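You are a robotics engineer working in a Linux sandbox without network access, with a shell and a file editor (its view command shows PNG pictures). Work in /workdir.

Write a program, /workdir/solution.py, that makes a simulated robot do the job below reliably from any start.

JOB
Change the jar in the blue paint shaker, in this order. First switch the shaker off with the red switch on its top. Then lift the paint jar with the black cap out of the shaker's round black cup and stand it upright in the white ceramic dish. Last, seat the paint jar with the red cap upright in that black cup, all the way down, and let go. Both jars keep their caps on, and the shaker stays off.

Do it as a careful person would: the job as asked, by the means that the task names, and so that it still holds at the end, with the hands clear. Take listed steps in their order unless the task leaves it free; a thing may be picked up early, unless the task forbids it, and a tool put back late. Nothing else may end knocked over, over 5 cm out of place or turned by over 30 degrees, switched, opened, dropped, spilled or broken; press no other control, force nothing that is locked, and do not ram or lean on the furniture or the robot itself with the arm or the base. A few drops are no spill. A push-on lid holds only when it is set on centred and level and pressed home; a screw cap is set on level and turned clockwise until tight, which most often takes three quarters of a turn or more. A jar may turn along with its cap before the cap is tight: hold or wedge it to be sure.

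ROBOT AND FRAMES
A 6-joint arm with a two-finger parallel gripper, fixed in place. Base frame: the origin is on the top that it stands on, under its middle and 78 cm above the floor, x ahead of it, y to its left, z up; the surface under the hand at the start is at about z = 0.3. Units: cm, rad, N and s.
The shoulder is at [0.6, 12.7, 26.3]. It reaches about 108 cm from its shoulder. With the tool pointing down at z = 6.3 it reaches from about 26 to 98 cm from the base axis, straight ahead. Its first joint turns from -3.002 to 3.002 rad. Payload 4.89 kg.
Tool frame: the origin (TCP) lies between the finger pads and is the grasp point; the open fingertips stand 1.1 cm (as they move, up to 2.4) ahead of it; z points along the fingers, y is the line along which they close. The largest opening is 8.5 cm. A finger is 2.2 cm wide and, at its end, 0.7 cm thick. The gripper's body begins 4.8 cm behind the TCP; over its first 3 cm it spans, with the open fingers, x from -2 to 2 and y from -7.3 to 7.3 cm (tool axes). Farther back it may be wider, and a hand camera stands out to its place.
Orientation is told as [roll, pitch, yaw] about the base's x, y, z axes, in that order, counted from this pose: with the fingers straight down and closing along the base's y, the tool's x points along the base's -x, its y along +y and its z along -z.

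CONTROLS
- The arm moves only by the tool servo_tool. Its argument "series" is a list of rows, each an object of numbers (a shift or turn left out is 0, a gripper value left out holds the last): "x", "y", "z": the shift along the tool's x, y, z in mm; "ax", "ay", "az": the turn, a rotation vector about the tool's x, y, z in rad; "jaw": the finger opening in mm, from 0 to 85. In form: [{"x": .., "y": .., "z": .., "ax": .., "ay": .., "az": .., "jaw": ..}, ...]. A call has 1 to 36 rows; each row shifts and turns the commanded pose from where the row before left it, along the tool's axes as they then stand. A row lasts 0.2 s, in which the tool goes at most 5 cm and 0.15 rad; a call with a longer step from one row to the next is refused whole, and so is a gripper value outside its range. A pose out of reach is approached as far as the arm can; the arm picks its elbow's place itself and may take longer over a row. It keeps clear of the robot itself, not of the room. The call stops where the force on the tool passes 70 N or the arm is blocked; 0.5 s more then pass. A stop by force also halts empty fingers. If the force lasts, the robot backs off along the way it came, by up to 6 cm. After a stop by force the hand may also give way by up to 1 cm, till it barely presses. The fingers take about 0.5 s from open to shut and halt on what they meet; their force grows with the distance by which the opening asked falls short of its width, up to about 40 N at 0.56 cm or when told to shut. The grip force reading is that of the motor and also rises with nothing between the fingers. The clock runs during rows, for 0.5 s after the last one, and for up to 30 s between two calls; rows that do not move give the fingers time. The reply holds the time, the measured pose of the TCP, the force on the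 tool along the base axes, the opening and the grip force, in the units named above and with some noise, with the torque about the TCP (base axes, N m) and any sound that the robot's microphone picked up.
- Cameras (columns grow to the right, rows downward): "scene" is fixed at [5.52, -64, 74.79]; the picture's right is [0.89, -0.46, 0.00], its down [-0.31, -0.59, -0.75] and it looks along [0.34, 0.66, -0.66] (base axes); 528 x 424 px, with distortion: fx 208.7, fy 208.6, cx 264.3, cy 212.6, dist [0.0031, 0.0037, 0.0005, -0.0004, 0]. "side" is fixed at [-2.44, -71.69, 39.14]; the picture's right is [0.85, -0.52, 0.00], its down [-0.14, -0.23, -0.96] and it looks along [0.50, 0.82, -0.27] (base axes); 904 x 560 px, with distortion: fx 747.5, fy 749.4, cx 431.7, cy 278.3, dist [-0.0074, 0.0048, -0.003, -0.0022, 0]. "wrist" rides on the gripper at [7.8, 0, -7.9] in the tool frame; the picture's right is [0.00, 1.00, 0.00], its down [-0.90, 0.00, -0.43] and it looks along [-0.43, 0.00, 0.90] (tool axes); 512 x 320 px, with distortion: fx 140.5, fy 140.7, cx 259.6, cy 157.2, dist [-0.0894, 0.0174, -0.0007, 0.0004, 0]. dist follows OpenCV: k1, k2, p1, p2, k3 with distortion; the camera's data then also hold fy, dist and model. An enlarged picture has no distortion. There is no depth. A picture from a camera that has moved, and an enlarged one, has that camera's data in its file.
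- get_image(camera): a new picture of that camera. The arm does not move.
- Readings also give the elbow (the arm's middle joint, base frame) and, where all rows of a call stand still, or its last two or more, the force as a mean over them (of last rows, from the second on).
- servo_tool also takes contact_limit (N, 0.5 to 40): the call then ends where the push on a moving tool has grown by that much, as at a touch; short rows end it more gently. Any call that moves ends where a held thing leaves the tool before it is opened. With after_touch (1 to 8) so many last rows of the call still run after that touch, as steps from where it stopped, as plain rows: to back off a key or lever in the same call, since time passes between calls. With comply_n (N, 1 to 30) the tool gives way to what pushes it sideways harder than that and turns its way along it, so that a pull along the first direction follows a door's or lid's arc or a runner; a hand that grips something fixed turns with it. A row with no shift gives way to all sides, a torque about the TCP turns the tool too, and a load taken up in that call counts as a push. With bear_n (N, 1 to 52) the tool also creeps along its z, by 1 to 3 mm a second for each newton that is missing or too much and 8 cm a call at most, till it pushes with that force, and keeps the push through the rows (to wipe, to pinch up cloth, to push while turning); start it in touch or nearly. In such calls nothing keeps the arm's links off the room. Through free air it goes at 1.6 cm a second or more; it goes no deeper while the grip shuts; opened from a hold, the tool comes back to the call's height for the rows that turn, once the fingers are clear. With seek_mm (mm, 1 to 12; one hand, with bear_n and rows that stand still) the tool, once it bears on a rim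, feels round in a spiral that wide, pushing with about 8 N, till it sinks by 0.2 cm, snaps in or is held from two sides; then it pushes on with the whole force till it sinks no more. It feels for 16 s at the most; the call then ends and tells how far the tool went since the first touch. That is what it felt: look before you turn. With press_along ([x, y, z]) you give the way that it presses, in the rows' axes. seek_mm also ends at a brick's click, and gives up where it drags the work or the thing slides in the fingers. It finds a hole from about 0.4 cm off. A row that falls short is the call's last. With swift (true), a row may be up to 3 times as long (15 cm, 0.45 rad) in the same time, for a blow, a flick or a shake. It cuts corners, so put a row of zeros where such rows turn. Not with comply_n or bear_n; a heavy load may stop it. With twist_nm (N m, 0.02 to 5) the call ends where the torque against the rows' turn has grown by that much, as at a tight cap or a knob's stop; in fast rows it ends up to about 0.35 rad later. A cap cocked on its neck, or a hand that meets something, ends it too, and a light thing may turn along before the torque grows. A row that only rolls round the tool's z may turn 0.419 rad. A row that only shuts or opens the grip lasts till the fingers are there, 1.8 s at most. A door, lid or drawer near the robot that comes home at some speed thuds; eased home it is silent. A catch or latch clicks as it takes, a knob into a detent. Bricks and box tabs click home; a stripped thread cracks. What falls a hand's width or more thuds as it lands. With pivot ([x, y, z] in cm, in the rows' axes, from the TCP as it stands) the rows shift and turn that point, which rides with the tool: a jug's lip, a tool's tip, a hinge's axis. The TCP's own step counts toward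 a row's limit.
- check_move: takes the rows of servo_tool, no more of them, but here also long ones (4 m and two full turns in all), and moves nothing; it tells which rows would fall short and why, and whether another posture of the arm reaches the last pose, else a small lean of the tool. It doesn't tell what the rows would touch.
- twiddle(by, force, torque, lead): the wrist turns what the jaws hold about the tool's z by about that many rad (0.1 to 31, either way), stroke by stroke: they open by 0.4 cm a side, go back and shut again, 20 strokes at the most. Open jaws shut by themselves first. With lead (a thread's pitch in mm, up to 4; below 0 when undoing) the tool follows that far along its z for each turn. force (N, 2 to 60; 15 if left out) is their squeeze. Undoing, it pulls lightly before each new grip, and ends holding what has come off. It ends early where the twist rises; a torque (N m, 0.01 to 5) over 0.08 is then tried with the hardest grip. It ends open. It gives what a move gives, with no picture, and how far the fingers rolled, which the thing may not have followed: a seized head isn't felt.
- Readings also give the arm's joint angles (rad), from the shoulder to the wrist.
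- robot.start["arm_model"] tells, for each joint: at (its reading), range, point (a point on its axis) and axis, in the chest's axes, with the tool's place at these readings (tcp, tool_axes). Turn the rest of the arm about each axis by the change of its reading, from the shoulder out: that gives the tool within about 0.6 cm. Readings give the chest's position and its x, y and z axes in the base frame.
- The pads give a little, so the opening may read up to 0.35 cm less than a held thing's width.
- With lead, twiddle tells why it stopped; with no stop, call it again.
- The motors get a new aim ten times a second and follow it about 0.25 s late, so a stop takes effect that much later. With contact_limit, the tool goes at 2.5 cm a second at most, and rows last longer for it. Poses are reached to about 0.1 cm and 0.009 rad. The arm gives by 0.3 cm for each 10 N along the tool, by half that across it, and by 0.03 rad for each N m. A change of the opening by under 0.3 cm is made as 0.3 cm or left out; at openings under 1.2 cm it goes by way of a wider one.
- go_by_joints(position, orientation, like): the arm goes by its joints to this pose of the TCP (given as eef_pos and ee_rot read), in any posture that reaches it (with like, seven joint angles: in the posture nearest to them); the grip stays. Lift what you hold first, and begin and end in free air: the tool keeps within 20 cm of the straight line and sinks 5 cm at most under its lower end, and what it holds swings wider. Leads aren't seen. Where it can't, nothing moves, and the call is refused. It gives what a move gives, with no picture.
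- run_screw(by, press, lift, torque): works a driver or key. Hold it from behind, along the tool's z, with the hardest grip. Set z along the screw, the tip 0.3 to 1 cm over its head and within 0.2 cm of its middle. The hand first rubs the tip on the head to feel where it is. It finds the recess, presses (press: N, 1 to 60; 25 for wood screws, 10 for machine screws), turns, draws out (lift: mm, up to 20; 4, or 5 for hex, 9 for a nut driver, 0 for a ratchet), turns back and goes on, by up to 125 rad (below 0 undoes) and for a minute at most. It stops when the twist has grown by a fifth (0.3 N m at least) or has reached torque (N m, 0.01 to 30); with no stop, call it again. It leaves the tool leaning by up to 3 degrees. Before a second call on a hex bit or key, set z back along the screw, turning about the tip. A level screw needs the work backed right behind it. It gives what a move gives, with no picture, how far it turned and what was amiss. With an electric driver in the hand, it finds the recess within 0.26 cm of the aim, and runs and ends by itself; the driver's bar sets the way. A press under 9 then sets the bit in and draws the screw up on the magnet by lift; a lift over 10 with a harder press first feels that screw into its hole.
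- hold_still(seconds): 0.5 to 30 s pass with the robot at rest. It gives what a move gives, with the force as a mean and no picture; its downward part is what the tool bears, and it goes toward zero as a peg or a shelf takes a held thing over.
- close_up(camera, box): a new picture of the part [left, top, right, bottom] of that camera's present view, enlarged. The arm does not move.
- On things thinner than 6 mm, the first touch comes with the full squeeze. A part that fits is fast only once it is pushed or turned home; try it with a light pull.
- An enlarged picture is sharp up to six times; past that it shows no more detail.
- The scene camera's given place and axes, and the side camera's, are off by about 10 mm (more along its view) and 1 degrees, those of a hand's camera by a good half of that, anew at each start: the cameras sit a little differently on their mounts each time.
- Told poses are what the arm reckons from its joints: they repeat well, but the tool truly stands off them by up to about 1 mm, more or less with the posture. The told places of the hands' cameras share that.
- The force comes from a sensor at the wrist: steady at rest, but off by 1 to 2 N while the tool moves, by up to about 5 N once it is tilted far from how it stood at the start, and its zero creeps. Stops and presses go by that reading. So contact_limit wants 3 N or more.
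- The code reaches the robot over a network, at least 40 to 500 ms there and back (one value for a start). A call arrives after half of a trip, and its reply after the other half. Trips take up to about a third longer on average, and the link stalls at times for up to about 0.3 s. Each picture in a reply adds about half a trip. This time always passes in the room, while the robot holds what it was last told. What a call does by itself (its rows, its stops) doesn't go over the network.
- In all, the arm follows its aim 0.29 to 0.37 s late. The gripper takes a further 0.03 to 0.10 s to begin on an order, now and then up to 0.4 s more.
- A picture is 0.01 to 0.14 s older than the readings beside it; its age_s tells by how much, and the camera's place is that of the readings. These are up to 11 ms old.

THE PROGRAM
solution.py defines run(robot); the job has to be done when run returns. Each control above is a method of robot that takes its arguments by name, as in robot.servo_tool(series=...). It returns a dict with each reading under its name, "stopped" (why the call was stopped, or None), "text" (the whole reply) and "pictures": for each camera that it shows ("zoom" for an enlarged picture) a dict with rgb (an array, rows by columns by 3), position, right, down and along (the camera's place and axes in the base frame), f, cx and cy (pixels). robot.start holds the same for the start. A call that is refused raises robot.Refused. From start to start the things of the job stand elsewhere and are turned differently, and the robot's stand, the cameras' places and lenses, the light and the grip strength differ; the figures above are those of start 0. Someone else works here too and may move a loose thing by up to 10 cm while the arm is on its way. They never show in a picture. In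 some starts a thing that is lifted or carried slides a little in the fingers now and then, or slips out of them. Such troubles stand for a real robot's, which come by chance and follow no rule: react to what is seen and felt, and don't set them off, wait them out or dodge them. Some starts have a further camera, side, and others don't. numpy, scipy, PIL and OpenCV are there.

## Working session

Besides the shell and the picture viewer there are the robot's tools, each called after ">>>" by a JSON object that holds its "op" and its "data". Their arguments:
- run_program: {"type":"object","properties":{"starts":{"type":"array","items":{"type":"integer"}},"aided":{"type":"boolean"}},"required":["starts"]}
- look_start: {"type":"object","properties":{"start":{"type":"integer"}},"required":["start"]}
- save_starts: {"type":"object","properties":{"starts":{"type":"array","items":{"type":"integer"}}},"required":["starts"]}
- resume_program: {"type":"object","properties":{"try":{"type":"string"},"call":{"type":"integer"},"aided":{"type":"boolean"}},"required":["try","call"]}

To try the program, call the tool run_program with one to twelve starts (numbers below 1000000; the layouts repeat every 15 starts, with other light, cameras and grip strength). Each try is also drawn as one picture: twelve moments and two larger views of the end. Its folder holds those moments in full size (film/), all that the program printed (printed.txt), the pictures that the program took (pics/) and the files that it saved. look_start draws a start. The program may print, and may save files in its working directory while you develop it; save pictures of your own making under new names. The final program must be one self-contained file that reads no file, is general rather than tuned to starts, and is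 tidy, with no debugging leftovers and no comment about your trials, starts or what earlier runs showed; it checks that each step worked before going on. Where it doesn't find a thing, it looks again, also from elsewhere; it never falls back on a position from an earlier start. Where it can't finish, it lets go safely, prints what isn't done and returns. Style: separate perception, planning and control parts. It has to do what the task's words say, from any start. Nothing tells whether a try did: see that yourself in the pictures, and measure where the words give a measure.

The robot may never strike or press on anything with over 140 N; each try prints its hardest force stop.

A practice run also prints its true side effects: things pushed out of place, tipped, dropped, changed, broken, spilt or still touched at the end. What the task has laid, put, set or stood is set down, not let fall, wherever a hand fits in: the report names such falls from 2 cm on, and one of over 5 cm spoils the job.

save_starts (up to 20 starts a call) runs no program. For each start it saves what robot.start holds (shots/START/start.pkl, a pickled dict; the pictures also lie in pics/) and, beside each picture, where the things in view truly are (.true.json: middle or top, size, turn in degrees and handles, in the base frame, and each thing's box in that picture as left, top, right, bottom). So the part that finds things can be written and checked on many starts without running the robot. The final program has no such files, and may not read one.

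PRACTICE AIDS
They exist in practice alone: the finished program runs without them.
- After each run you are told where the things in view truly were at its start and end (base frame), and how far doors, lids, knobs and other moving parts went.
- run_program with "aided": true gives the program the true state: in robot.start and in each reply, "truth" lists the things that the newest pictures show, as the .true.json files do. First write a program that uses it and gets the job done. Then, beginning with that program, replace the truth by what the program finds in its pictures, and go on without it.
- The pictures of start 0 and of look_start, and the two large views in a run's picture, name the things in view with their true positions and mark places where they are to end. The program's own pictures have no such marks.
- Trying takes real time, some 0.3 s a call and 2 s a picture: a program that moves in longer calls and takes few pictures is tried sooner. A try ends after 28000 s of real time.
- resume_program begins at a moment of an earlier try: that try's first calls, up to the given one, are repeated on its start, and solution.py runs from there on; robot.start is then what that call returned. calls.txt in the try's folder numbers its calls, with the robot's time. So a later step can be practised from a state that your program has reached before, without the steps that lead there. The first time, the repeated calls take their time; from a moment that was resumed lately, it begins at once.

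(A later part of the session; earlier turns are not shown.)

View /workdir/runs/040_start158/film.png

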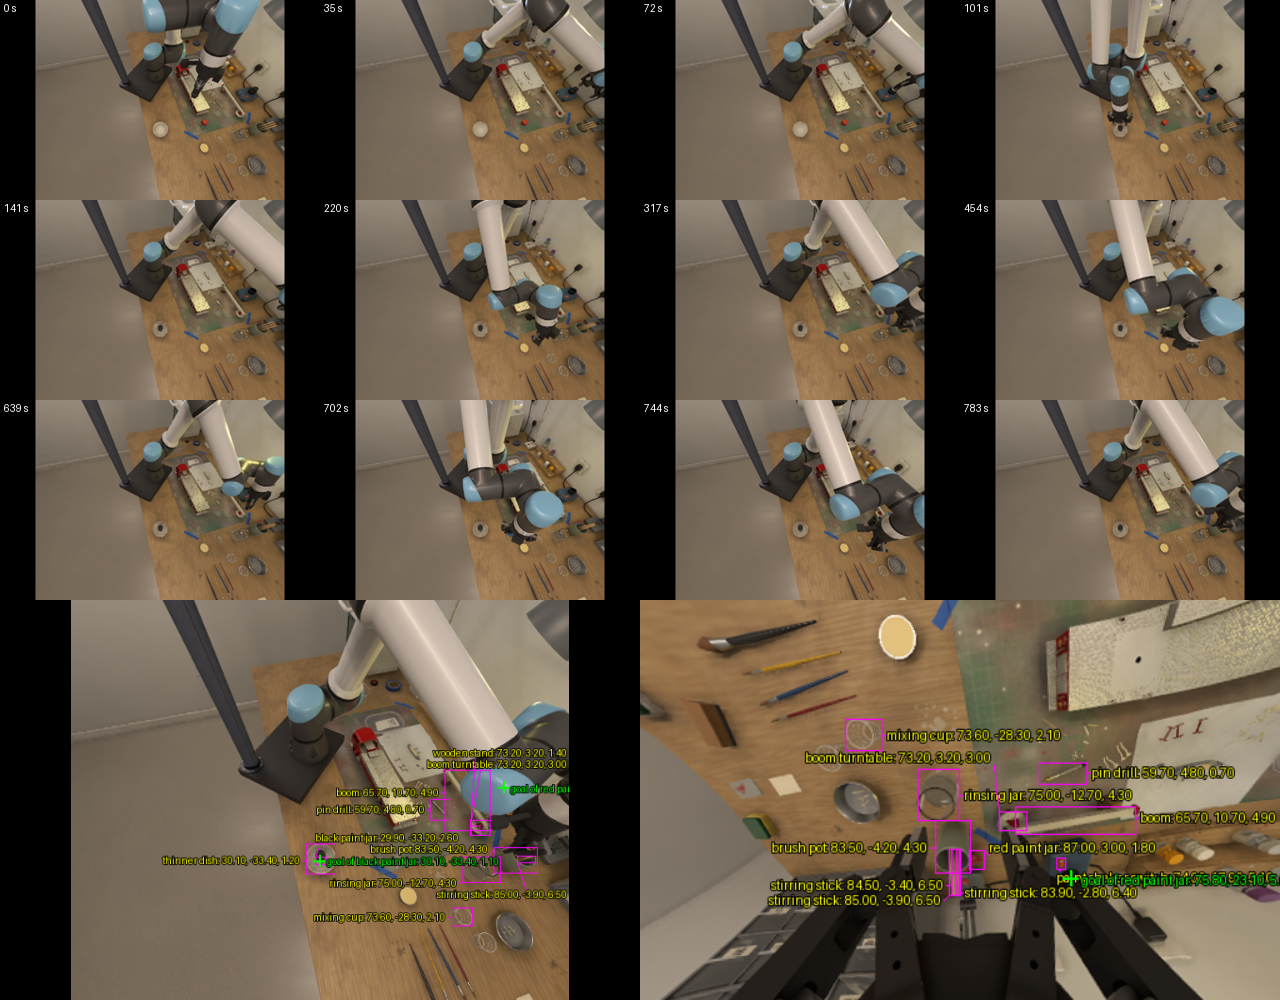

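```bash
cd /workdir && cut -c1-150 runs/040_start158/calls.txt | sed -n '1,3p;95,200p'
```

```text
1 0.2 s get_image
2 0.6 s close_up
3 1.2 s get_image
95 154.5 s servo_tool
96 154.8 s get_image
97 159.0 s servo_tool
98 159.3 s get_image
99 165.9 s servo_tool
100 166.1 s close_up
101 169.5 s servo_tool
102 169.8 s close_up
103 172.5 s servo_tool
104 172.8 s close_up
105 185.2 s servo_tool
106 186.6 s servo_tool
107 191.6 s servo_tool
108 193.1 s servo_tool
109 196.0 s servo_tool
110 203.8 s servo_tool
111 204.1 s get_image
112 207.1 s servo_tool
113 207.3 s get_image
114 210.3 s servo_tool
115 210.5 s get_image
116 213.3 s servo_tool
117 213.6 s get_image
118 217.0 s servo_tool
119 217.3 s get_image
120 220.3 s servo_tool
121 220.5 s get_image
122 223.6 s servo_tool
123 223.8 s get_image
124 226.7 s servo_tool
125 226.9 s get_image
126 230.4 s servo_tool
127 230.7 s get_image
128 233.7 s servo_tool
129 233.9 s get_image
130 236.9 s servo_tool
131 237.2 s get_image
132 240.0 s servo_tool
133 240.3 s get_image
134 245.7 s servo_tool
135 246.0 s close_up
136 248.7 s servo_tool
137 249.0 s close_up
138 252.6 s servo_tool
139 252.9 s close_up
140 265.3 s servo_tool
141 266.9 s servo_tool
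142 271.9 s servo_tool
143 273.3 s servo_tool
144 276.1 s servo_tool
145 283.9 s servo_tool
146 284.2 s get_image
147 287.1 s servo_tool
148 287.4 s get_image
149 290.4 s servo_tool
150 290.6 s get_image
151 293.4 s servo_tool
152 293.8 s get_image
153 297.2 s servo_tool
154 297.4 s get_image
155 300.4 s servo_tool
156 300.7 s get_image
157 303.7 s servo_tool
158 304.0 s get_image
159 306.8 s servo_tool
160 307.0 s get_image
161 310.5 s servo_tool
162 310.8 s get_image
163 313.8 s servo_tool
164 314.0 s get_image
165 317.0 s servo_tool
166 317.2 s get_image
167 320.1 s servo_tool
168 320.4 s get_image
169 326.6 s servo_tool
170 326.9 s close_up
171 329.6 s servo_tool
172 329.8 s close_up
173 332.0 s servo_tool
174 332.3 s close_up
175 344.6 s servo_tool
176 346.0 s servo_tool
177 351.1 s servo_tool
178 352.5 s servo_tool
179 355.4 s servo_tool
180 363.1 s servo_tool
181 363.4 s get_image
182 366.4 s servo_tool
183 366.7 s get_image
184 369.7 s servo_tool
185 369.9 s get_image
186 372.7 s servo_tool
187 373.0 s get_image
188 376.4 s servo_tool
189 376.6 s get_image
190 379.6 s servo_tool
191 379.9 s get_image
192 382.9 s servo_tool
193 383.1 s get_image
194 386.0 s servo_tool
195 386.2 s get_image
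196 389.6 s servo_tool
197 389.8 s get_image
198 392.8 s servo_tool
199 393.1 s get_image
200 396.1 s servo_tool
```

```bash
cd /workdir && wc -l src/*.py && cat src/a_head.py src/c_plan.py
```

```text
  121 src/a_head.py
  461 src/b_see.py
  309 src/c_plan.py
  464 src/d_act.py
   12 src/z_chk.py
   58 src/z_dev.py
   41 src/z_drop.py
   52 src/z_lay.py
    9 src/z_r105.py
   12 src/z_r105b.py
   26 src/z_r105c.py
   13 src/z_res.py
 1578 total
"""Changes the jar in the paint shaker.

Switches the shaker off, moves the black-capped jar from its cup to the dish and seats the
red-capped jar in the cup. Lengths are in cm and angles in rad. The shaker's frame has its
origin on the bench under the cup, its x toward the shaker's back and its z up.
"""
from contextlib import suppress
from functools import partial
from itertools import combinations, islice
from operator import itemgetter

import cv2
import numpy as np
from numpy.linalg import norm
from scipy.ndimage import maximum_filter
from scipy.optimize import least_squares
from scipy.sparse import coo_matrix
from scipy.sparse.csgraph import dijkstra
from scipy.spatial.transform import Rotation

UP = np.array([0.0, 0.0, 1.0])

# Shapes of the things.
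HOUSING = np.array([[-7.1, -5.0, 0.0], [3.9, 5.0, 4.8]])
ROCKER = np.array([-5.05, -2.7, 5.3])
CUP_FLOOR, CUP_RIM = 5.6, 7.7
CUP_DEPTH = CUP_RIM - CUP_FLOOR
JAR_HEIGHT, JAR_RADIUS, CAP_HEIGHT, CAP_RADIUS = 4.77, 1.75, 1.2, 1.58
JAR_BANDS = ((1.64, 1.41), (1.73, 2.83), (1.76, 4.28))  # radius, and depth under the cap's top
CAP_SHAPE = ((1.6, 0.0), (1.6, CAP_HEIGHT))
GLASS_SHAPE = ((1.45, 1.6), (1.72, 2.1), (1.72, 4.35), (1.45, 4.55))
DISH_FLOOR, DISH_RIM, DISH_RADIUS = 0.4, 2.5, 5.0

# The bench, in the shaker's frame.
WALL_BEHIND_SHAKER = 11.0
OPEN_BENCH = np.array([[-65.0, -30.0, 0.0], [-25.0, 25.0, 0.0]])
CLEAR_MAT = np.array([[-52.0, -16.0, 0.3], [-31.0, -12.0, 0.3]])
LOW_BOXES = np.array([[[-120.0, -120.0, -3.0], [20.0, 120.0, 0.5]],  # the top itself
                      [[-46.1, -5.6, 0.0], [-35.9, 40.0, 7.7]],  # the model truck
                      [[-17.0, -15.5, 0.0], [-15.0, 18.0, 6.0]],  # its boom
                      [[-18.7, -15.2, 0.0], [-13.3, -9.8, 3.0]],  # the boom's turntable
                      HOUSING])

# The robot: its stand and the post on it in the base frame, how near its wrist may fold to its shoulder, and in
# the tool's frame its camera's rough place and capsules round the hand and a held jar.
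STAND = np.array([[-10.5, -21.5, 0.0], [16.0, 12.0, 10.8]])
POST = ((-7.0, -17.8, 12.0), (-7.0, -17.8, 84.0))
FOLD_LIMIT = 15.2
WRIST_CAMERA = np.array([7.8, 0.0, -7.9])
HAND_PARTS = [((3.7, 0, -11.5), (8.5, 0, -9.4), 2.4), ((-5, 0, -8), (-5, 0, -10.5), 2.2),
              ((0, -5.2, -5.5), (0, 5.2, -5.5), 2.2), ((0, -3.2, -1), (0, 3.2, -1), 1.6),
              ((0, 0, 1), (0.9, 0, 4), 1.9)]

# How a jar is held and carried.
GRIP_POINT = np.array([0.0, 0.0, 1.2])
GRIP_BELOW_TOP = 0.8
GRIP_LEAN, LOWEST_LEAN = 0.25, -1.1
CARRY_HEIGHT = 13.7
UPRIGHT_WITHIN = 0.17
JAW_OPEN_MM, JAW_WIDE_MM = 54, 76
# Where to aim it in turn, ahead of the cup's middle and to its left.
CUP_AIMS = ((0, 0), (0, 0), (0.19, 0), (-0.19, 0), (0.1, 0.17), (-0.1, -0.17), (0.1, -0.17), (-0.1, 0.17),
            (0.36, 0), (-0.36, 0))


class Trouble(Exception):
    """A part of the job did not go as it should."""


def unit(v):
    v = np.asarray(v, float)
    return v / (norm(v, axis=-1, keepdims=True) + 1e-12)


def wrapped(angle):
    return (angle + np.pi) % (2 * np.pi) - np.pi


def at_height(point, z):
    return np.array([point[0], point[1], z], float)


def apart(a, b):
    """The level distance of two points."""
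    return np.hypot(a[0] - b[0], a[1] - b[1])


def box_gap(points, box):
    return norm(np.maximum(np.maximum(box[0] - points, points - box[1]), 0), axis=-1)


def lattice(low, high, counts):
    return np.stack(np.meshgrid(*map(np.linspace, low, high, counts)), -1).reshape(-1, len(low))


def ring(radius, start=0.0, end=2 * np.pi, count=60):
    """Points of a level arc about the origin."""
    turn = start + (end - start) * (np.arange(count) + 0.5) / count
    return radius * np.stack([np.cos(turn), np.sin(turn), 0 * turn], -1)


class Frame:
    """Where a thing is, and how it is turned about the plumb line."""

    def __init__(self, origin, yaw=0.0):
        self.origin, self.yaw = np.array(origin, float), yaw
        self.axes = Rotation.from_euler("z", yaw).as_matrix()

    def to_base(self, points):
        return self.origin + np.asarray(points, float) @ self.axes.T

    def from_base(self, points):
        return (points - self.origin) @ self.axes


class LooseJar:
    """A jar in any way of resting: its foot is tilted out of plumb toward the heading yaw."""

    def __init__(self, middle, top_to_foot):
        self.middle, self.top_to_foot = middle, top_to_foot
        self.tilt, self.yaw = np.arccos(-top_to_foot[2]), np.arctan2(top_to_foot[1], top_to_foot[0])


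# ---------------------------------------------------------------- planning

def tool_axes(yaw, lean):
    """The tool's axes when its fingers lean from plumb toward the heading yaw."""
    yaw, lean = np.broadcast_arrays(yaw, lean)
    ahead = np.stack([np.cos(yaw), np.sin(yaw), 0 * yaw], -1)
    y = np.cross(UP, ahead)
    z = np.sin(lean)[..., None] * ahead - np.cos(lean)[..., None] * UP
    return np.stack([np.cross(y, z), y, z], -1)


class Pose:
    """A place of the TCP, with the hand's heading and its lean away from plumb."""

    def __init__(self, place, yaw, lean=0.0):
        self.place, self.yaw, self.lean = np.array(place, float), yaw, lean

    @classmethod
    def gripping(cls, point, yaw, lean, in_tool=GRIP_POINT):
        """The pose that brings a point given in the tool's frame to a point of the room."""
        return cls(point - tool_axes(yaw, lean) @ in_tool, yaw, lean)

    @property
    def axes(self):
        return tool_axes(self.yaw, self.lean)

    def shifted(self, by):
        return Pose(self.place + by, self.yaw, self.lean)

    def carrying(self):
        """The same pose at carrying height."""
        return Pose.gripping(at_height(self.place + self.axes @ GRIP_POINT, CARRY_HEIGHT), self.yaw, self.lean)

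    def row(self):
        return np.r_[self.place, self.yaw, self.lean]


def beads(corners, radius, gap=3.0):
    """Spheres (x, y, z, radius) strung along a line of corners."""
    corners = np.array(corners, float)
    runs = [np.linspace(a, b, int(norm(b - a) / gap) + 1, endpoint=False)
            for a, b in zip(corners, corners[1:])]
    middles = np.vstack(runs + [corners[-1:]])
    return np.c_[middles, np.full(len(middles), radius)]


def bench_obstacles():
    """What stands or hangs above carrying height at the bench, as spheres in the shaker's frame."""
    mouth, axis = np.array([-21.5, 8.0, 52.5]), unit([0.40, -0.17, 0.90])
    a = unit(np.cross(axis, [0, 1, 0]))
    turn = np.linspace(0, 2 * np.pi, 13)[:, None]
    rim = mouth + 1.4 * axis + 4.5 * (np.cos(turn) * a + np.sin(turn) * np.cross(axis, a))
    lamp = [beads(rim, 1.9), beads([mouth + 4 * axis], 5.2), beads([mouth + 8 * axis, mouth + 11 * axis], 2.8),
            beads([(-15.5, 5.5, 62), (4.4, -24.3, 47.4), (4, -25, 5)], 1.8, 4.0)]
    lens = [(-45.7, 55), (-45.7, 43.1), (-44.7, 40.8), (-42.4, 39.8),
            (-37.2, 39.8), (-34.9, 40.8), (-33.9, 43.1), (-33.9, 55)]
    magnifier = [beads([(x, y, 47.4) for x, y in lens], 1.6), beads([(-49.4, 45.5, 47.4), (-49.4, 52, 47.4)], 0.7),
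                 beads([(-29.4, 48.8, 48.5), (1, 59, 55)], 2.5, 4.0)]
    pots = [beads([(-26, -25, 6), (-14, -25, 6), (-10, -25, 11)], 3.6, 6.0)]
    truck_cab = [beads([(-41, 35, 5.5)], 5.5)]
    plugs = [beads([(9.5, y, 15)], 2.8) for y in (-11, 13)]
    return np.vstack(lamp + magnifier + pots + truck_cab + plugs)


class Planner:
    """Keeps the links and the hand off the bench's obstacles, the wall and the robot's own stand."""

    def __init__(self, start, shaker):
        model = start["arm_model"]
        joint = np.array(model["point"]) + start["chest position"]
        side = np.array(model["axis"][1])
        self.shoulder = joint[0]
        self.offsets = [(joint[i] - joint[0]) @ side for i in (1, 4, 5)]
        self.upper, self.fore = (norm(np.cross(joint[j] - joint[i], side)) for i, j in ((1, 3), (3, 4)))
        self.link = abs((joint[6] - joint[5]) @ model["axis"][5])
        self.hand = norm(np.array(model["tcp"]) - model["point"][6]) + abs(joint[5][2] - joint[6][2])
        self.roll_range = model["range"][6]
        self.shunned = []
        self.anchor(shaker)

    def anchor(self, shaker):
        self.shaker = shaker
        bench = bench_obstacles()
        self.spheres = np.vstack([np.c_[shaker.to_base(bench[:, :3]), bench[:, 3]], beads(POST, 2.8, 4.0)])

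    def bearing(self, place):
        return np.arctan2(place[1] - self.shoulder[1], place[0] - self.shoulder[0])

    def _links(self, rows):
        """Capsules of arm and hand at each pose, and whether the joints reach it."""
        def at(*point):
            return rows[:, :3] + axes @ np.array(point, float)

        axes = tool_axes(rows[:, 3], rows[:, 4])
        out_upper, out_fore, out_wrist = self.offsets
        wrist = at(0, 0, -self.hand)
        rel = wrist - self.shoulder
        radius = np.hypot(rel[:, 0], rel[:, 1])
        swing = np.arctan2(rel[:, 1], rel[:, 0]) - np.arcsin(out_wrist / np.maximum(radius, out_wrist))
        ahead = np.c_[np.cos(swing), np.sin(swing), 0 * swing]
        side = np.cross(UP, ahead)
        link = unit(np.cross(axes[:, :, 2], side))
        knee = wrist - self.link * link
        far, high = ((knee - self.shoulder) * ahead).sum(1), knee[:, 2] - self.shoulder[2]
        span = np.hypot(far, high)
        cosine = (self.upper ** 2 + span ** 2 - self.fore ** 2) / (2 * self.upper * span)
        rise = (np.arctan2(high, far) + np.arccos(np.clip(cosine, -1, 1)))[:, None]
        elbow = self.shoulder + self.upper * (np.cos(rise) * ahead + np.sin(rise) * UP)
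        arm = [(self.shoulder + out_upper * side, elbow + out_upper * side, 5.0),
               (elbow + (out_upper + 1) * side, elbow + (out_fore + 2) * side, 5.5),
               (elbow + out_fore * side, knee + (out_fore - out_wrist) * side, 3.8),
               (knee + (out_fore - out_wrist - 2) * side, knee, 4.0),
               (knee - link, wrist + link, 4.0)]
        hand = [(at(0, 0, -self.hand - 2), at(0, 0, -7), 4.0)] + [(at(*a), at(*b), r) for a, b, r in HAND_PARTS]
        roll = swing - rows[:, 3]
        reached = (radius > 20) & (span < self.upper + self.fore - 3) \
            & (roll > self.roll_range[0] + 0.3) & (roll < self.roll_range[1] - 0.3)
        return arm, hand, reached

    def clearance(self, rows, slack=0.0):
        """Per pose the least gap of the robot to the obstacles (shrunk by slack), the wall, its stand and itself."""
        rows = np.atleast_2d(rows)
        arm, hand, reached = self._links(rows)
        middles, radii = self.spheres[:, :3], self.spheres[:, 3] - slack
        gaps = norm(arm[3][0] - self.shoulder, axis=1) - FOLD_LIMIT
        for a, b, radius in arm + hand:
            v = b - a
            vv = (v * v).sum(1)[:, None]
            wv = v @ middles.T - (a * v).sum(1)[:, None]
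            ww = (middles ** 2).sum(1) - 2 * a @ middles.T + (a * a).sum(1)[:, None]
            t = np.clip(wv / vv, 0, 1)
            gap = np.sqrt(np.maximum(ww - 2 * t * wv + t * t * vv, 0)) - radii
            gaps = np.minimum(gaps, gap.min(1) - radius)
        for a, b, radius in hand:
            for point in (a, (a + b) / 2, b):
                body = np.hypot(*(point - self.shoulder)[:, :2].T) - 9.0
                wall = WALL_BEHIND_SHAKER - self.shaker.from_base(point)[:, 0]
                gaps = np.minimum(gaps, np.min([box_gap(point, STAND), body, wall], axis=0) - radius)
        return np.where(reached, gaps, -9.0)

    def has_room(self, pose):
        return self.clearance(pose.row(), slack=2.5)[0] > -0.3

    def is_tight(self, poses):
        return self.clearance([pose.row() for pose in poses]).min() < 0

    def _toll(self, rows):
        return 1 + 60 * np.exp(-np.clip(self.clearance(rows), -6, None) / 1.5)

    def _low_toll(self, poses, tops=()):
        """The toll of poses near the bench, where the low things on it and jars with these tops count as well."""
        rows = np.array([pose.row() for pose in poses])
        arm, hand, _ = self._links(rows)
        jars = [self.shaker.from_base(top) + [[-1.5, -1.5, -JAR_HEIGHT], [1.5, 1.5, 0]] for top in tops]
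        gaps = [box_gap(self.shaker.from_base(np.linspace(a, b, 5)), box).min(0) - radius
                for a, b, radius in arm[3:] + hand[:-1] for box in [*LOW_BOXES, *jars]]
        return self._toll(rows) + 10 * np.exp(-np.min(gaps, axis=0) / 0.7)

    def shun(self, pose):
        """Has later poses at this place headed another way, if there is room for that."""
        self.shunned.append(pose)

    def _dislike(self, poses):
        """For each pose, how many shunned ones stood about there with their fingers closing the same way."""
        rows = np.array([pose.row() for pose in poses])
        return sum((apart(rows.T, shunned.place) < 5) * np.exp(-(np.sin(rows[:, 3] - shunned.yaw) / 0.45) ** 2)
                   for shunned in self.shunned)

    def hover_pose(self, top):
        """A pose at carrying height, headed so that there is room all the way down to a cap's top at that place."""
        turns = np.radians(np.arange(-150, 151, 10))
        grips = [Pose.gripping(top - GRIP_BELOW_TOP * UP, yaw, GRIP_LEAN) for yaw in self.bearing(top) + turns]
        hovers = [grip.carrying() for grip in grips]
        cost = 2 * turns ** 2 + self._low_toll(grips) + self._low_toll(hovers) + 8 * self._dislike(grips)
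        return hovers[np.argmin(cost)]

    def views_round(self, point):
        """Three poses at carrying height that view a point from places far apart; none if room is lacking."""
        yaw = self.hover_pose(at_height(point, CARRY_HEIGHT)).yaw
        poses = [Pose.gripping(Frame(point, yaw + turn).to_base((ahead, aside, 0)), yaw + turn, GRIP_LEAN).carrying()
                 for turn, ahead, aside in lattice((-1.2, -2, -3), (1.2, 4, 3), (7, 3, 3))]
        room = self.clearance([pose.row() for pose in poses]) - 3 * self._dislike(poses)
        least = np.clip(np.sort(room)[-8], 1.0, 2.5)
        cameras = {pose: pose.place + pose.axes @ WRIST_CAMERA for pose, gap in zip(poses, room) if gap >= least}
        trio = max(combinations(cameras, 3), default=(),
                   key=lambda three: min(apart(cameras[a], cameras[b]) for a, b in combinations(three, 2)))
        return sorted(trio, key=lambda pose: pose.yaw)

    def toppled_grip(self, jar, dish, other):
        """How to take a toppled jar: pose, opening, and how far off its foot is if this grip can right it, else None.

        Righting takes a hand that is headed toward the foot. Where the bench, the dish or the
        other jar leaves no room for that, any grip will do to fetch the jar out.
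        """
        to_foot = JAR_HEIGHT - CAP_HEIGHT / 2 if jar.tilt < 2.2 else JAR_HEIGHT / 2
        in_dish, on_cup = apart(jar.middle, dish) < DISH_RADIUS, apart(jar.middle, self.shaker.origin) < 4
        turns, leans = lattice((-2.8, 0), (2.8, 0.36), (57, 4)).T
        yaws = self.bearing(jar.middle) + turns
        askew = abs(np.sin(yaws - jar.yaw)) * np.sin(jar.tilt)
        end_to_end = askew > 0.4
        rights = (abs(wrapped(yaws - jar.yaw)) * np.sin(jar.tilt) < 0.4) & ~in_dish
        points = jar.middle + rights[:, None] * (JAR_HEIGHT / 2 - to_foot) * jar.top_to_foot
        points[:, 2] = np.maximum(points[:, 2], CUP_RIM + 1.6 if on_cup else 2.0)
        poses = [Pose.gripping(*way) for way in zip(points, yaws, leans)]
        awkward = 100 * np.where(end_to_end, 0.16 + in_dish + np.cos(yaws - jar.yaw) ** 2, askew ** 2) - 16 * rights
        best = np.argmin(self._low_toll(poses, [other]) + awkward - 8 * leans + 40 * self._dislike(poses))
        return poses[best], JAW_WIDE_MM if end_to_end[best] else JAW_OPEN_MM, to_foot if rights[best] else None

    def laying_pose(self, lean, tilt, to_foot, dish, other):
        """The pose that sets a toppled jar, taken at this lean, down on the clear mat.

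        It ends on its foot where the grip and the turn allow, and else on its side.
        """
        grip = (0, 0, JAR_RADIUS)
        if to_foot:
            upright = lean - tilt
            lean = max(upright, LOWEST_LEAN) if upright > LOWEST_LEAN - 0.6 else max(upright + np.pi / 2, -0.8)
            sine, cosine = np.sin(lean - upright), abs(np.cos(lean - upright))
            grip = ((JAR_HEIGHT / 2 - to_foot) * sine, 0, to_foot * cosine + JAR_RADIUS * sine)
        ways = [(spot, turn) for spot in self.shaker.to_base(lattice(*CLEAR_MAT, (6, 2, 1)))
                for turn in np.radians(np.arange(-120, 121, 10))]
        poses = [Pose.gripping(Frame(spot, self.bearing(spot) + turn).to_base(grip), self.bearing(spot) + turn, lean)
                 for spot, turn in ways]
        awkward = [turn ** 2 + 30 * max(0, 12 - apart(spot, dish), 9 - apart(spot, other)) for spot, turn in ways]
        return poses[np.argmin(self._low_toll(poses, [other]) + awkward + 8 * self._dislike(poses))]

    def _plumb_pose(self, shaker, place):
        bearing = self.bearing(shaker.origin)
        return Pose(shaker.to_base(place), bearing + wrapped(shaker.yaw - bearing))

    def switch_view(self, shaker):
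        """A pose beside the shaker from which the wrist camera sees all of its top."""
        return self._plumb_pose(shaker, (-1.5, -6.5, 15.5))

    def switch_pose(self, shaker, z=14.0):
        """A plumb pose whose shut fingertips are over the rocker's front end, which bears the O."""
        return self._plumb_pose(shaker, at_height(ROCKER - [1.5, 0, 0], z))

    def lookouts(self, count=3):
        """For a few roomy spots over the open bench, poses that view the spot from different sides."""
        def poses(spot):
            return [Pose(spot + z * UP, self.bearing(spot) + turn, lean)
                    for turn, lean, z in ((-0.8, 0, 24), (0, 0.45, 18), (0.8, 0, 24), (0, -0.2, 17))]

        spots = self.shaker.to_base(lattice(*OPEN_BENCH, (9, 12, 1)))
        toll = np.array([self._toll(np.array([pose.row() for pose in poses(spot)])).max() for spot in spots])
        cost = toll + 0.03 * norm(spots - spots.mean(0), axis=1) + 0.03 * abs(norm(spots[:, :2], axis=1) - 55)
        chosen = []
        for i in np.argsort(cost):
            if toll[i] < 8 and all(apart(spots[i], other) > 15 for other in chosen):
                chosen.append(spots[i])
        return [poses(spot) for spot in chosen[:count]]

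    def _short_route(self, a, b):
        """Poses for a short way, which bows out where there is no room to turn on the spot."""
        t = np.linspace(0, 1, 13)[1:, None]
        straight = (1 - t) * a.row() + t * b.row()
        if self.clearance(straight).min() > 0:
            return [b]
        bows = lattice((-6, -6, 0, 0, -0.3), (6, 6, 0, 0, 0.3), (5, 5, 1, 1, 3))
        ways = straight + np.sin(np.pi * t) * bows[:, None]
        cost = self._toll(ways.reshape(-1, 5)).reshape(len(bows), -1).mean(1) + norm(bows * [1, 1, 1, 1, 10], axis=1)
        return [Pose(row[:3], *row[3:]) for row in ways[np.argmin(cost)]]

    def route(self, a, b, step=2.0):
        """Poses from a to b, never lower than both, that trade length against room."""
        def posed(places):
            da, db = norm(places - a.place, axis=1), norm(places - b.place, axis=1)
            t = (da / (da + db + 1e-9))[:, None]
            return np.c_[places, (1 - t) * a.row()[3:] + t * b.row()[3:]]

        def cost(p, q):
            n = int(norm(q - p)) + 2
            return self._toll(posed(np.linspace(p, q, 2 * n + 1)[1::2])).mean() * norm(q - p)

        if norm(b.place - a.place) < 3 * step:
            return self._short_route(a, b)
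        low = np.minimum(a.place, b.place) - [14, 14, 0]
        high = np.maximum(a.place, b.place) + [14, 14, 3]
        ticks = [a.place[i] + step * np.arange(np.ceil((low[i] - a.place[i]) / step),
                                               np.floor((high[i] - a.place[i]) / step) + 1) for i in range(3)]
        grid = np.stack(np.meshgrid(*ticks, indexing="ij"), -1)
        cell = np.arange(grid[..., 0].size).reshape(grid.shape[:3])
        grid = grid.reshape(-1, 3)
        toll = self._toll(posed(grid))
        edges = []
        for move in np.array(list(np.ndindex(3, 3, 3))[14:]) - 1:
            i, j = (cell[tuple(slice(max(0, -k), n - max(0, k)) for k, n in zip(way, cell.shape))].ravel()
                    for way in (move, -move))
            edges.append((norm(move) * (toll[i] + toll[j]), i, j))
        weight, i, j = map(np.concatenate, zip(*edges))
        here, goal = (int(np.argmin(norm(grid - p.place, axis=1))) for p in (a, b))
        graph = coo_matrix((weight, (i, j)), shape=(len(grid),) * 2).tocsr()
        toward = dijkstra(graph, directed=False, indices=goal, return_predecessors=True)[1]
        places = [a.place]
        while here != goal:
            here = toward[here]
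            places.append(grid[here])
        places[-1] = b.place
        spent = np.r_[0, np.cumsum([cost(p, q) for p, q in zip(places, places[1:])])]
        corners, i = [a.place], 0
        while i < len(places) - 1:
            i = next(j for j in range(len(places) - 1, i, -1)
                     if cost(places[i], places[j]) <= 1.02 * (spent[j] - spent[i]) + 1e-6)
            corners.append(places[i])
        dense = np.vstack([np.linspace(p, q, int(norm(q - p) / step) + 2)[1:] for p, q in zip(corners, corners[1:])])
        return [Pose(row[:3], *row[3:]) for row in posed(dense)]
```

```bash
cd /workdir && cat src/d_act.py
```

```text
# ---------------------------------------------------------------- control

class Arm:
    """Moves the hand, and notices where a move falls short or a jar leaves the fingers."""

    def __init__(self, robot):
        self.robot, self.reading = robot, robot.start
        self.holding = self.wary = False
        self.open_mm = JAW_OPEN_MM

    @property
    def axes(self):
        return Rotation.from_euler("xyz", self.reading["ee_rot"]).as_matrix() @ np.diag([-1.0, 1.0, -1.0])

    @property
    def pose(self):
        _, y, z = self.axes.T
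        joints = self.reading["joint angles"]
        wound = joints[0] - joints[-1]
        yaw = wound + wrapped(np.arctan2(-y[0], y[1]) - wound)
        return Pose(self.reading["eef_pos"], yaw, np.arctan2(z[0] * np.cos(yaw) + z[1] * np.sin(yaw), -z[2]))

    def in_base(self, point):
        return self.reading["eef_pos"] + self.axes @ point

    def in_tool(self, point):
        return (point - self.reading["eef_pos"]) @ self.axes

    def servo(self, rows, **options):
        self.reading = self.robot.servo_tool(series=rows, **options)
        self._check_hold()
        return self.reading["stopped"]

    def wait(self, seconds):
        self.reading = self.robot.hold_still(seconds=seconds)
        self._check_hold()

    def _check_hold(self):
        if self.holding and self.reading["opening"] < 2.5:
            self.holding = False
            raise Trouble("the jar slipped out of the fingers")

    def _rows(self, poses, speed, eased):
        """Servo rows along the poses at a speed in cm/s."""
        path = np.array([pose.row() for pose in [self.pose] + poses])
        legs = np.diff(path, axis=0)
        needs = np.maximum(norm(legs[:, :3], axis=1) / (0.2 * speed), norm(legs[:, 3:], axis=1) / 0.12)
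        run = np.r_[0, np.cumsum(needs + 1e-9)]
        pace = np.ones(int(run[-1]) + 1)
        if eased and len(pace) > 2:
            pace = np.r_[1 / 3, 2 / 3, pace[2:], 2 / 3, 1 / 3]
        stations = np.array([np.interp(np.cumsum(pace) / pace.sum() * run[-1], run, column) for column in path.T]).T
        rows, place, axes = [], path[0, :3], self.axes
        for station in stations:
            next_axes = tool_axes(*station[3:])
            step = np.r_[10 * (station[:3] - place) @ axes, Rotation.from_matrix(axes.T @ next_axes).as_rotvec()]
            rows.append(dict(zip(("x", "y", "z", "ax", "ay", "az"), map(float, step))))
            place, axes = station[:3], next_axes
        return rows

    def _run(self, rows, **options):
        """Runs rows, as many to a call as it takes; tells whether one was stopped."""
        return any(self.servo(rows[i:i + 36], **options) for i in range(0, len(rows), 36))

    def _check_arrival(self, pose):
        miss = self.pose.row() - pose.row()
        if norm(miss[:3]) > 0.8 or norm(miss[3:]) > 0.08:
            raise Trouble("the arm did not get to its aim")

    def move(self, poses, speed=12.0, tight=False):
        """Goes through free air; at a feeling pace where room is tight, or once something has been in the way."""
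        start, wary = self.pose, self.wary or tight
        rows = self._rows(poses, 2.5 if wary else speed, eased=not wary)
        if self._run(rows, **({"contact_limit": 10} if wary else {})):
            self.wary, here = True, self.pose
            passed = int(np.argmin([norm(pose.place - here.place) for pose in poses]))
            self._run(self._rows(([start] + poses)[passed::-1][:3], 4.0, eased=True))
            raise Trouble("the arm was stopped on its way")
        self._check_arrival(poses[-1])

    def feel(self, poses, force, speed):
        """Goes slowly along poses; tells whether it touched something before the last."""
        touched = self._run(self._rows(poses, speed, eased=False), contact_limit=force)
        if not touched:
            self._check_arrival(poses[-1])
        return touched

    def creep(self, *poses):
        """Goes slowly among things, none of which it should touch."""
        if self.feel(list(poses), 8, speed=2.5):
            raise Trouble("the hand met something")

    def nudge(self, by):
        """Makes a small, slow shift that a touch does not end."""
        self._run(self._rows([self.pose.shifted(by)], 2.0, eased=False))

    def rise_to(self, z):
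        """Goes straight up until the grip point is at least this high."""
        missing = z - self.in_base(GRIP_POINT)[2]
        if missing > 0.3:
            self.move([self.pose.shifted(missing * UP)], speed=6)

    def open(self, opening_mm=None):
        """Opens the fingers; as wide as the last time, unless told."""
        self.holding, self.open_mm = False, opening_mm or self.open_mm
        self.servo([{"jaw": self.open_mm}, {}, {}])

    def shut(self):
        self.servo([{"jaw": 0}, {}, {}])

    def grip_jar(self):
        self.shut()
        if not 2.9 < self.reading["opening"] < (3.8 if self.open_mm == JAW_OPEN_MM else JAR_HEIGHT + 0.4):
            raise Trouble("the fingers did not close on the jar")
        self.holding = True


class Job:
    """The steps of the job; each looks before it acts and checks what it did."""

    def __init__(self, robot):
        self.start, self.arm = robot.start, Arm(robot)
        self.eyes = Eyes(robot, self.arm)
        self.planner = None
        self.finders = {"shaker": self.eyes.shakers, "dish": self.eyes.dishes,
                        "black jar": partial(self.eyes.jars, "black"), "red jar": partial(self.eyes.jars, "red")}
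        self.seen, self.left_at = {}, {}
        self.carried = self.taken_at = None

    # Getting about and finding things.

    def travel(self, pose):
        self.arm.rise_to(CARRY_HEIGHT - 1.5)
        route = self.planner.route(self.arm.pose, pose)
        self.arm.move(route, tight=self.planner.is_tight(route))

    def first_sight_of_shaker(self):
        """The shaker's frame as all cameras see it from the start; the hand turns if none does."""
        for turn in (0.0, 0.5, -1.0):
            if turn:
                here = self.arm.pose
                self.arm.creep(Pose(here.place, here.yaw + turn, here.lean))
            sights = [sight for camera in self.eyes.cameras for sight in islice(self.eyes.weighed_shakers(camera), 1)]
            if sights:
                frames, weights = zip(*sights)
                best = frames[np.argmax(weights)]
                offsets = np.array([[*(frame.origin - best.origin), wrapped(frame.yaw - best.yaw)] for frame in frames])
                mean = np.average(offsets, axis=0, weights=weights * (abs(offsets) < [8, 8, 1, 0.2]).all(1))
                return Frame(best.origin + mean[:3], best.yaw + mean[3])
        raise Trouble("the shaker is not to be seen")

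    def calibrate(self):
        """Finds how the wrist camera sits, by viewing spots of the open bench from several sides until it is sure."""
        pictures, spots = [], []
        for poses in self.planner.lookouts():
            self.travel(Pose(poses[0].place, self.arm.pose.yaw, self.arm.pose.lean))
            for pose in poses:
                self.arm.move([pose])
                self.arm.wait(0.5)
                spots.append(at_height(poses[0].place, 0.2))
                pictures.append(self.eyes.enlarged(spots[-1], pose.place[2] / 2 + 4))
            mount = fit_mount(pictures, spots)
            if mount is not None:
                self.eyes.mounts["wrist"] = mount
                return
        raise Trouble("the wrist camera could not be calibrated")

    def pose_over(self, name, thing):
        foot = {"shaker": CUP_FLOOR, "dish": 0.0}.get(name, -JAR_HEIGHT)
        return self.planner.hover_pose(thing.origin + (foot + JAR_HEIGHT) * UP)

    def sightings(self, name):
        """Looks for a thing with every camera, first from here and then from other poses."""
        for pose in [None] + [pose for poses in self.planner.lookouts() for pose in poses[::2]]:
            if pose is not None:
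                self.travel(pose)
            for camera in self.eyes.cameras:
                yield from (thing for thing in self.finders[name](camera)
                            if self.planner.has_room(self.pose_over(name, thing)))
        raise Trouble(f"the {name} is not to be seen")

    def approach(self, name, pose_at=None):
        """Goes over a thing, following it if it has been moved, and gives it as seen from there."""
        pose_at = pose_at or partial(self.pose_over, name)
        sightings, hint, missed = self.sightings(name), self.seen[name], []
        for _ in range(12):
            while (hint is None or not self.planner.has_room(pose_at(hint))
                   or sum(apart(hint.origin, place) < 4 for place in missed) > 1):
                hint = next(sightings)
            self.seen[name] = hint
            self.travel(pose_at(hint))
            thing = next(self.finders[name]("wrist", hint), None)
            if thing is not None and apart(thing.origin, hint.origin) < 2:
                self.seen[name] = thing
                return thing
            if thing is None:
                missed.append(hint.origin)
                self.planner.shun(self.arm.pose)
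            hint = thing
        raise Trouble(f"the {name} is not where it was seen")

    def cup(self, rise=0.7):
        """The middle of the cup's mouth. Like a jar's, its distance is told by its size, so that their errors match."""
        middle = self.eyes.cup(self.seen["shaker"], rise)
        if middle is None:
            raise Trouble("the cup is not to be seen")
        return middle

    # Handling a jar.

    def leave(self, colour, top):
        """Notes where a jar is to be looked for next."""
        self.seen[f"{colour} jar"], self.left_at[colour] = Frame(top), top

    def lift(self, colour):
        """Grips a jar and raises it; until it is off its floor, the force is too unsteady to feel by."""
        self.arm.grip_jar()
        self.carried, self.taken_at = colour, self.arm.pose
        self.arm.nudge(0.4 * UP)
        self.arm.creep(self.taken_at.shifted(2.6 * UP))
        self.arm.rise_to(CARRY_HEIGHT)

    def views_from(self, poses, take):
        views = []
        for pose in poses:
            self.travel(pose)
            views.append(take())
        return views

    def find_loose(self, colour):
        """Searches round the place where a jar was left, and tells from several sides how it rests; or gives None."""
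        last, cup, tried = self.left_at[colour], self.planner.shaker.origin, []
        for lookout in filter(None, [self.planner.views_round(last)] + self.planner.lookouts()):
            for spot in shared_blobs(self.views_from(lookout, self.eyes.look), colour, last):
                poses = self.planner.views_round(spot)
                if not poses or any(apart(spot, place) < 2.5 for place in tried):
                    continue
                tried.append(spot)
                jar = fit_loose_jar(self.views_from(poses, partial(self.eyes.close_up, spot, 6)), colour, spot)
                if jar and not (colour == "black" and is_empty_cup(jar, cup)):
                    self.leave(colour, jar.middle + JAR_HEIGHT / 2 * UP)
                    return jar
        return None

    def stand_up(self, colour, jar):
        """Takes a toppled jar to the clear mat, and there turns it upright if the grip allows."""
        dish, other = (self.seen[name].origin for name in ("dish", "red jar" if colour == "black" else "black jar"))
        grip, opening, to_foot = self.planner.toppled_grip(jar, dish, other)
        stand = self.planner.laying_pose(grip.lean, jar.tilt, to_foot, dish, other)
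        self.travel(grip.carrying())
        self.arm.open(opening)
        self.arm.creep(grip)
        try:
            self.lift(colour)
            self.travel(stand.carrying())
            if not self.arm.feel([stand.shifted(-UP)], 4, speed=1.2):
                raise Trouble("there is nothing under the jar")
        except Trouble:
            self.put_back()
            raise
        self.let_go()

    def set_right(self, colour):
        """Sees to it that a jar which was dropped, or could not be taken, is upright."""
        for _ in range(5):
            jar = self.find_loose(colour)
            if jar is None or jar.tilt < UPRIGHT_WITHIN:
                return
            self.stand_up(colour, jar)
        raise Trouble(f"the {colour} jar does not stay upright")

    def pick_up(self, colour):
        """Finds a jar, takes it by its cap and lifts it to carrying height."""
        if colour in self.left_at:
            self.set_right(colour)
        top = self.approach(f"{colour} jar").origin
        self.left_at.setdefault(colour, top)
        self.arm.open(JAW_OPEN_MM)
        yaw = self.arm.pose.yaw
        self.arm.creep(*[Pose.gripping(at_height(top, z), yaw, GRIP_LEAN) for z in (CARRY_HEIGHT, top[2] + 2.6)])
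        top = self.eyes.cap(colour, top)
        if top is None:
            raise Trouble(f"the {colour} cap is not under the hand")
        self.arm.creep(*[Pose.gripping(top + z * UP, yaw, GRIP_LEAN) for z in (2.0, -GRIP_BELOW_TOP)])
        between = self.eyes.cap(colour, top)
        if between is None or apart(between, top) > 0.7:
            raise Trouble(f"the {colour} cap is not between the fingers")
        self.lift(colour)

    def held_foot(self):
        """Where the held jar's foot is, after leaning the hand to set right a jar that has tipped."""
        for _ in range(3):
            grip, here = self.arm.in_base(GRIP_POINT), self.arm.pose
            held = self.eyes.held_jar(self.carried)
            if held is None:
                raise Trouble(f"the {self.carried} jar is not seen in the fingers")
            foot, axis = held
            tipped = axis @ [np.cos(here.yaw), np.sin(here.yaw), 0]
            if abs(tipped) < 0.12:
                return foot
            self.arm.creep(Pose.gripping(grip, here.yaw, np.clip(here.lean + tipped, -0.4, 0.8)))
        raise Trouble(f"the {self.carried} jar hangs askew in the fingers")

    def bring_foot(self, aim):
        """Brings the held jar's foot to a point; it rises before it goes sideways, and sinks after."""
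        here, shift = self.arm.pose, aim - self.held_foot()
        self.arm.creep(here.shifted(at_height(shift, 0) if shift[2] < 0 else shift[2] * UP), here.shifted(shift))

    def lower_onto(self, floor, foot):
        """Lowers the held jar, whose foot is at that point, until it touches; gives how far short of the floor."""
        before = self.arm.pose
        if not self.arm.feel([before.shifted((floor - 0.8 - foot[2]) * UP)], 5, speed=1.2):
            raise Trouble("there is nothing under the jar")
        return (foot + self.arm.pose.place - before.place)[2] - floor

    def let_go(self):
        self.leave(self.carried, self.arm.in_base(GRIP_POINT) + GRIP_BELOW_TOP * UP)
        self.carried = None
        self.arm.open()
        self.arm.creep(self.arm.pose.shifted(2.6 * UP))

    def set_in_dish(self):
        dish = self.approach("dish").origin
        self.bring_foot(at_height(dish, DISH_RIM + 1.0))
        if fit_rim(self.eyes.close_up(dish, 9), dish, 1.5, 0.6) is None:
            raise Trouble("the dish is not under the jar")
        if self.lower_onto(DISH_FLOOR, self.held_foot()) > 1.0:
            raise Trouble("the jar did not come to rest on the dish's floor")
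        self.let_go()

    def line_up(self, aim):
        """Shifts the held jar over an aim in the cup; gives the height of the cup's floor, and the jar's foot."""
        for _ in range(4):
            foot, mouth = self.held_foot(), self.cup()
            miss = at_height(Frame(mouth, self.arm.pose.yaw).to_base((*aim, 0)) - foot, 0)
            if norm(miss) < 0.06:
                break
            self.arm.creep(self.arm.pose.shifted(miss))
            foot = foot + miss
        return mouth[2] - CUP_DEPTH, foot

    def set_in_cup(self):
        """Lowers the jar straight in. If it meets the rim it is lifted and aimed anew, as a push aside would tip it."""
        self.approach("shaker")
        for aim in CUP_AIMS:
            self.bring_foot(self.cup() + 0.9 * UP)
            if self.lower_onto(*self.line_up(aim)) < 0.6:
                self.let_go()
                return
            self.arm.creep(self.arm.pose.shifted(2.6 * UP))
        raise Trouble("the jar does not go down into the cup")

    def check_stands(self, colour, floor, leeway):
        """Makes sure that a jar stands under the hand, with its foot near that point; gives its top."""
        top = self.eyes.cap(colour, floor + JAR_HEIGHT * UP)
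        if top is None or apart(top, floor) > leeway or abs(top[2] - JAR_HEIGHT - floor[2]) > 0.6:
            raise Trouble(f"the {colour} jar does not stand where it should")
        return top

    def check_still(self):
        """Makes sure that the cup keeps its place over uneven spans of time."""
        cups = []
        for seconds in (0.8, 0.54, 0.61):
            self.arm.wait(seconds)
            cups.append(self.cup(rise=0))
        if max(apart(a, b) for a, b in combinations(cups, 2)) > 0.15:
            raise Trouble("the shaker still runs")

    # The steps.

    def survey(self):
        if self.planner is None:
            self.seen["shaker"] = self.first_sight_of_shaker()
            self.planner = Planner(self.start, self.seen["shaker"])
        self.calibrate()
        for name in ("dish", "red jar"):
            self.seen[name] = next(self.sightings(name))

    def switch_off(self):
        shaker = self.approach("shaker", self.planner.switch_view)
        if apart(shaker.origin, self.planner.shaker.origin) < 6.5:
            self.planner.anchor(shaker)
        self.arm.shut()
        self.arm.creep(self.planner.switch_pose(shaker), self.planner.switch_pose(shaker, 9.0))
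        pressed = self.arm.feel([self.planner.switch_pose(shaker, 7.0)], 8, speed=0.8)
        self.arm.move([self.planner.switch_pose(shaker)], speed=6)
        self.arm.open(JAW_OPEN_MM)
        if not pressed:
            raise Trouble("the fingers did not meet the switch")
        self.check_still()
        self.seen["black jar"] = Frame(at_height(shaker.origin, CUP_FLOOR + JAR_HEIGHT))

    def move_black_jar(self):
        if self.carried is None:
            self.pick_up("black")
        self.set_in_dish()
        self.check_stands("black", self.approach("dish").origin, 1.2)

    def seat_red_jar(self):
        if self.carried is None:
            self.pick_up("red")
        self.set_in_cup()
        if self.eyes.tilt(self.check_stands("red", self.cup() - CUP_DEPTH * UP, 0.5)) > UPRIGHT_WITHIN:
            raise Trouble("the red jar is wedged askew in the cup")

    def leave_it_off(self):
        try:
            self.check_still()
        except Trouble:
            self.switch_off()
        self.arm.rise_to(CARRY_HEIGHT)

    # After a trouble.

    def back_off(self):
        """Notes where a jar was lost, and draws the hand up out of the way."""
        if self.carried is not None and not self.arm.holding:
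            self.leave(self.carried, at_height(self.arm.in_base(GRIP_POINT), JAR_HEIGHT))
            self.carried = None
            self.arm.wait(2.0)
        elif self.planner is not None:
            self.planner.shun(self.arm.pose)
        if not self.arm.holding:
            self.arm.open()
        self.arm.rise_to(CARRY_HEIGHT)

    def put_back(self):
        """Sets a jar that is still held down where it was taken, or else under the hand, and lets go."""
        if not self.arm.holding:
            return
        with suppress(Trouble):
            self.travel(self.taken_at.carrying())
        with suppress(Trouble):
            here = self.arm.pose
            self.arm.feel([Pose(at_height(here.place, 2.4), here.yaw, here.lean)], 5, speed=1.2)
        self.let_go()

    def attempt(self, name, step, times=7):
        """Tries a step until it works; tells whether it did."""
        for _ in range(times):
            try:
                step()
                return True
            except (Trouble, self.arm.robot.Refused) as trouble:
                print(f"Trying to {name}: {trouble}.")
                with suppress(Trouble):
                    self.back_off()
        return False


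def run(robot):
    job = Job(robot)
    steps = [("find the way about the bench", job.survey), ("switch the shaker off", job.switch_off),
             ("stand the black jar in the dish", job.move_black_jar), ("seat the red jar in the cup", job.seat_red_jar),
             ("leave the shaker off", job.leave_it_off)]
    while steps and job.attempt(*steps[0]):
        steps.pop(0)
    if steps:
        job.attempt("let go safely", job.put_back, times=2)
        print("Not done: " + "; ".join(name for name, _ in steps) + ".")
    else:
        print("Done.")
```

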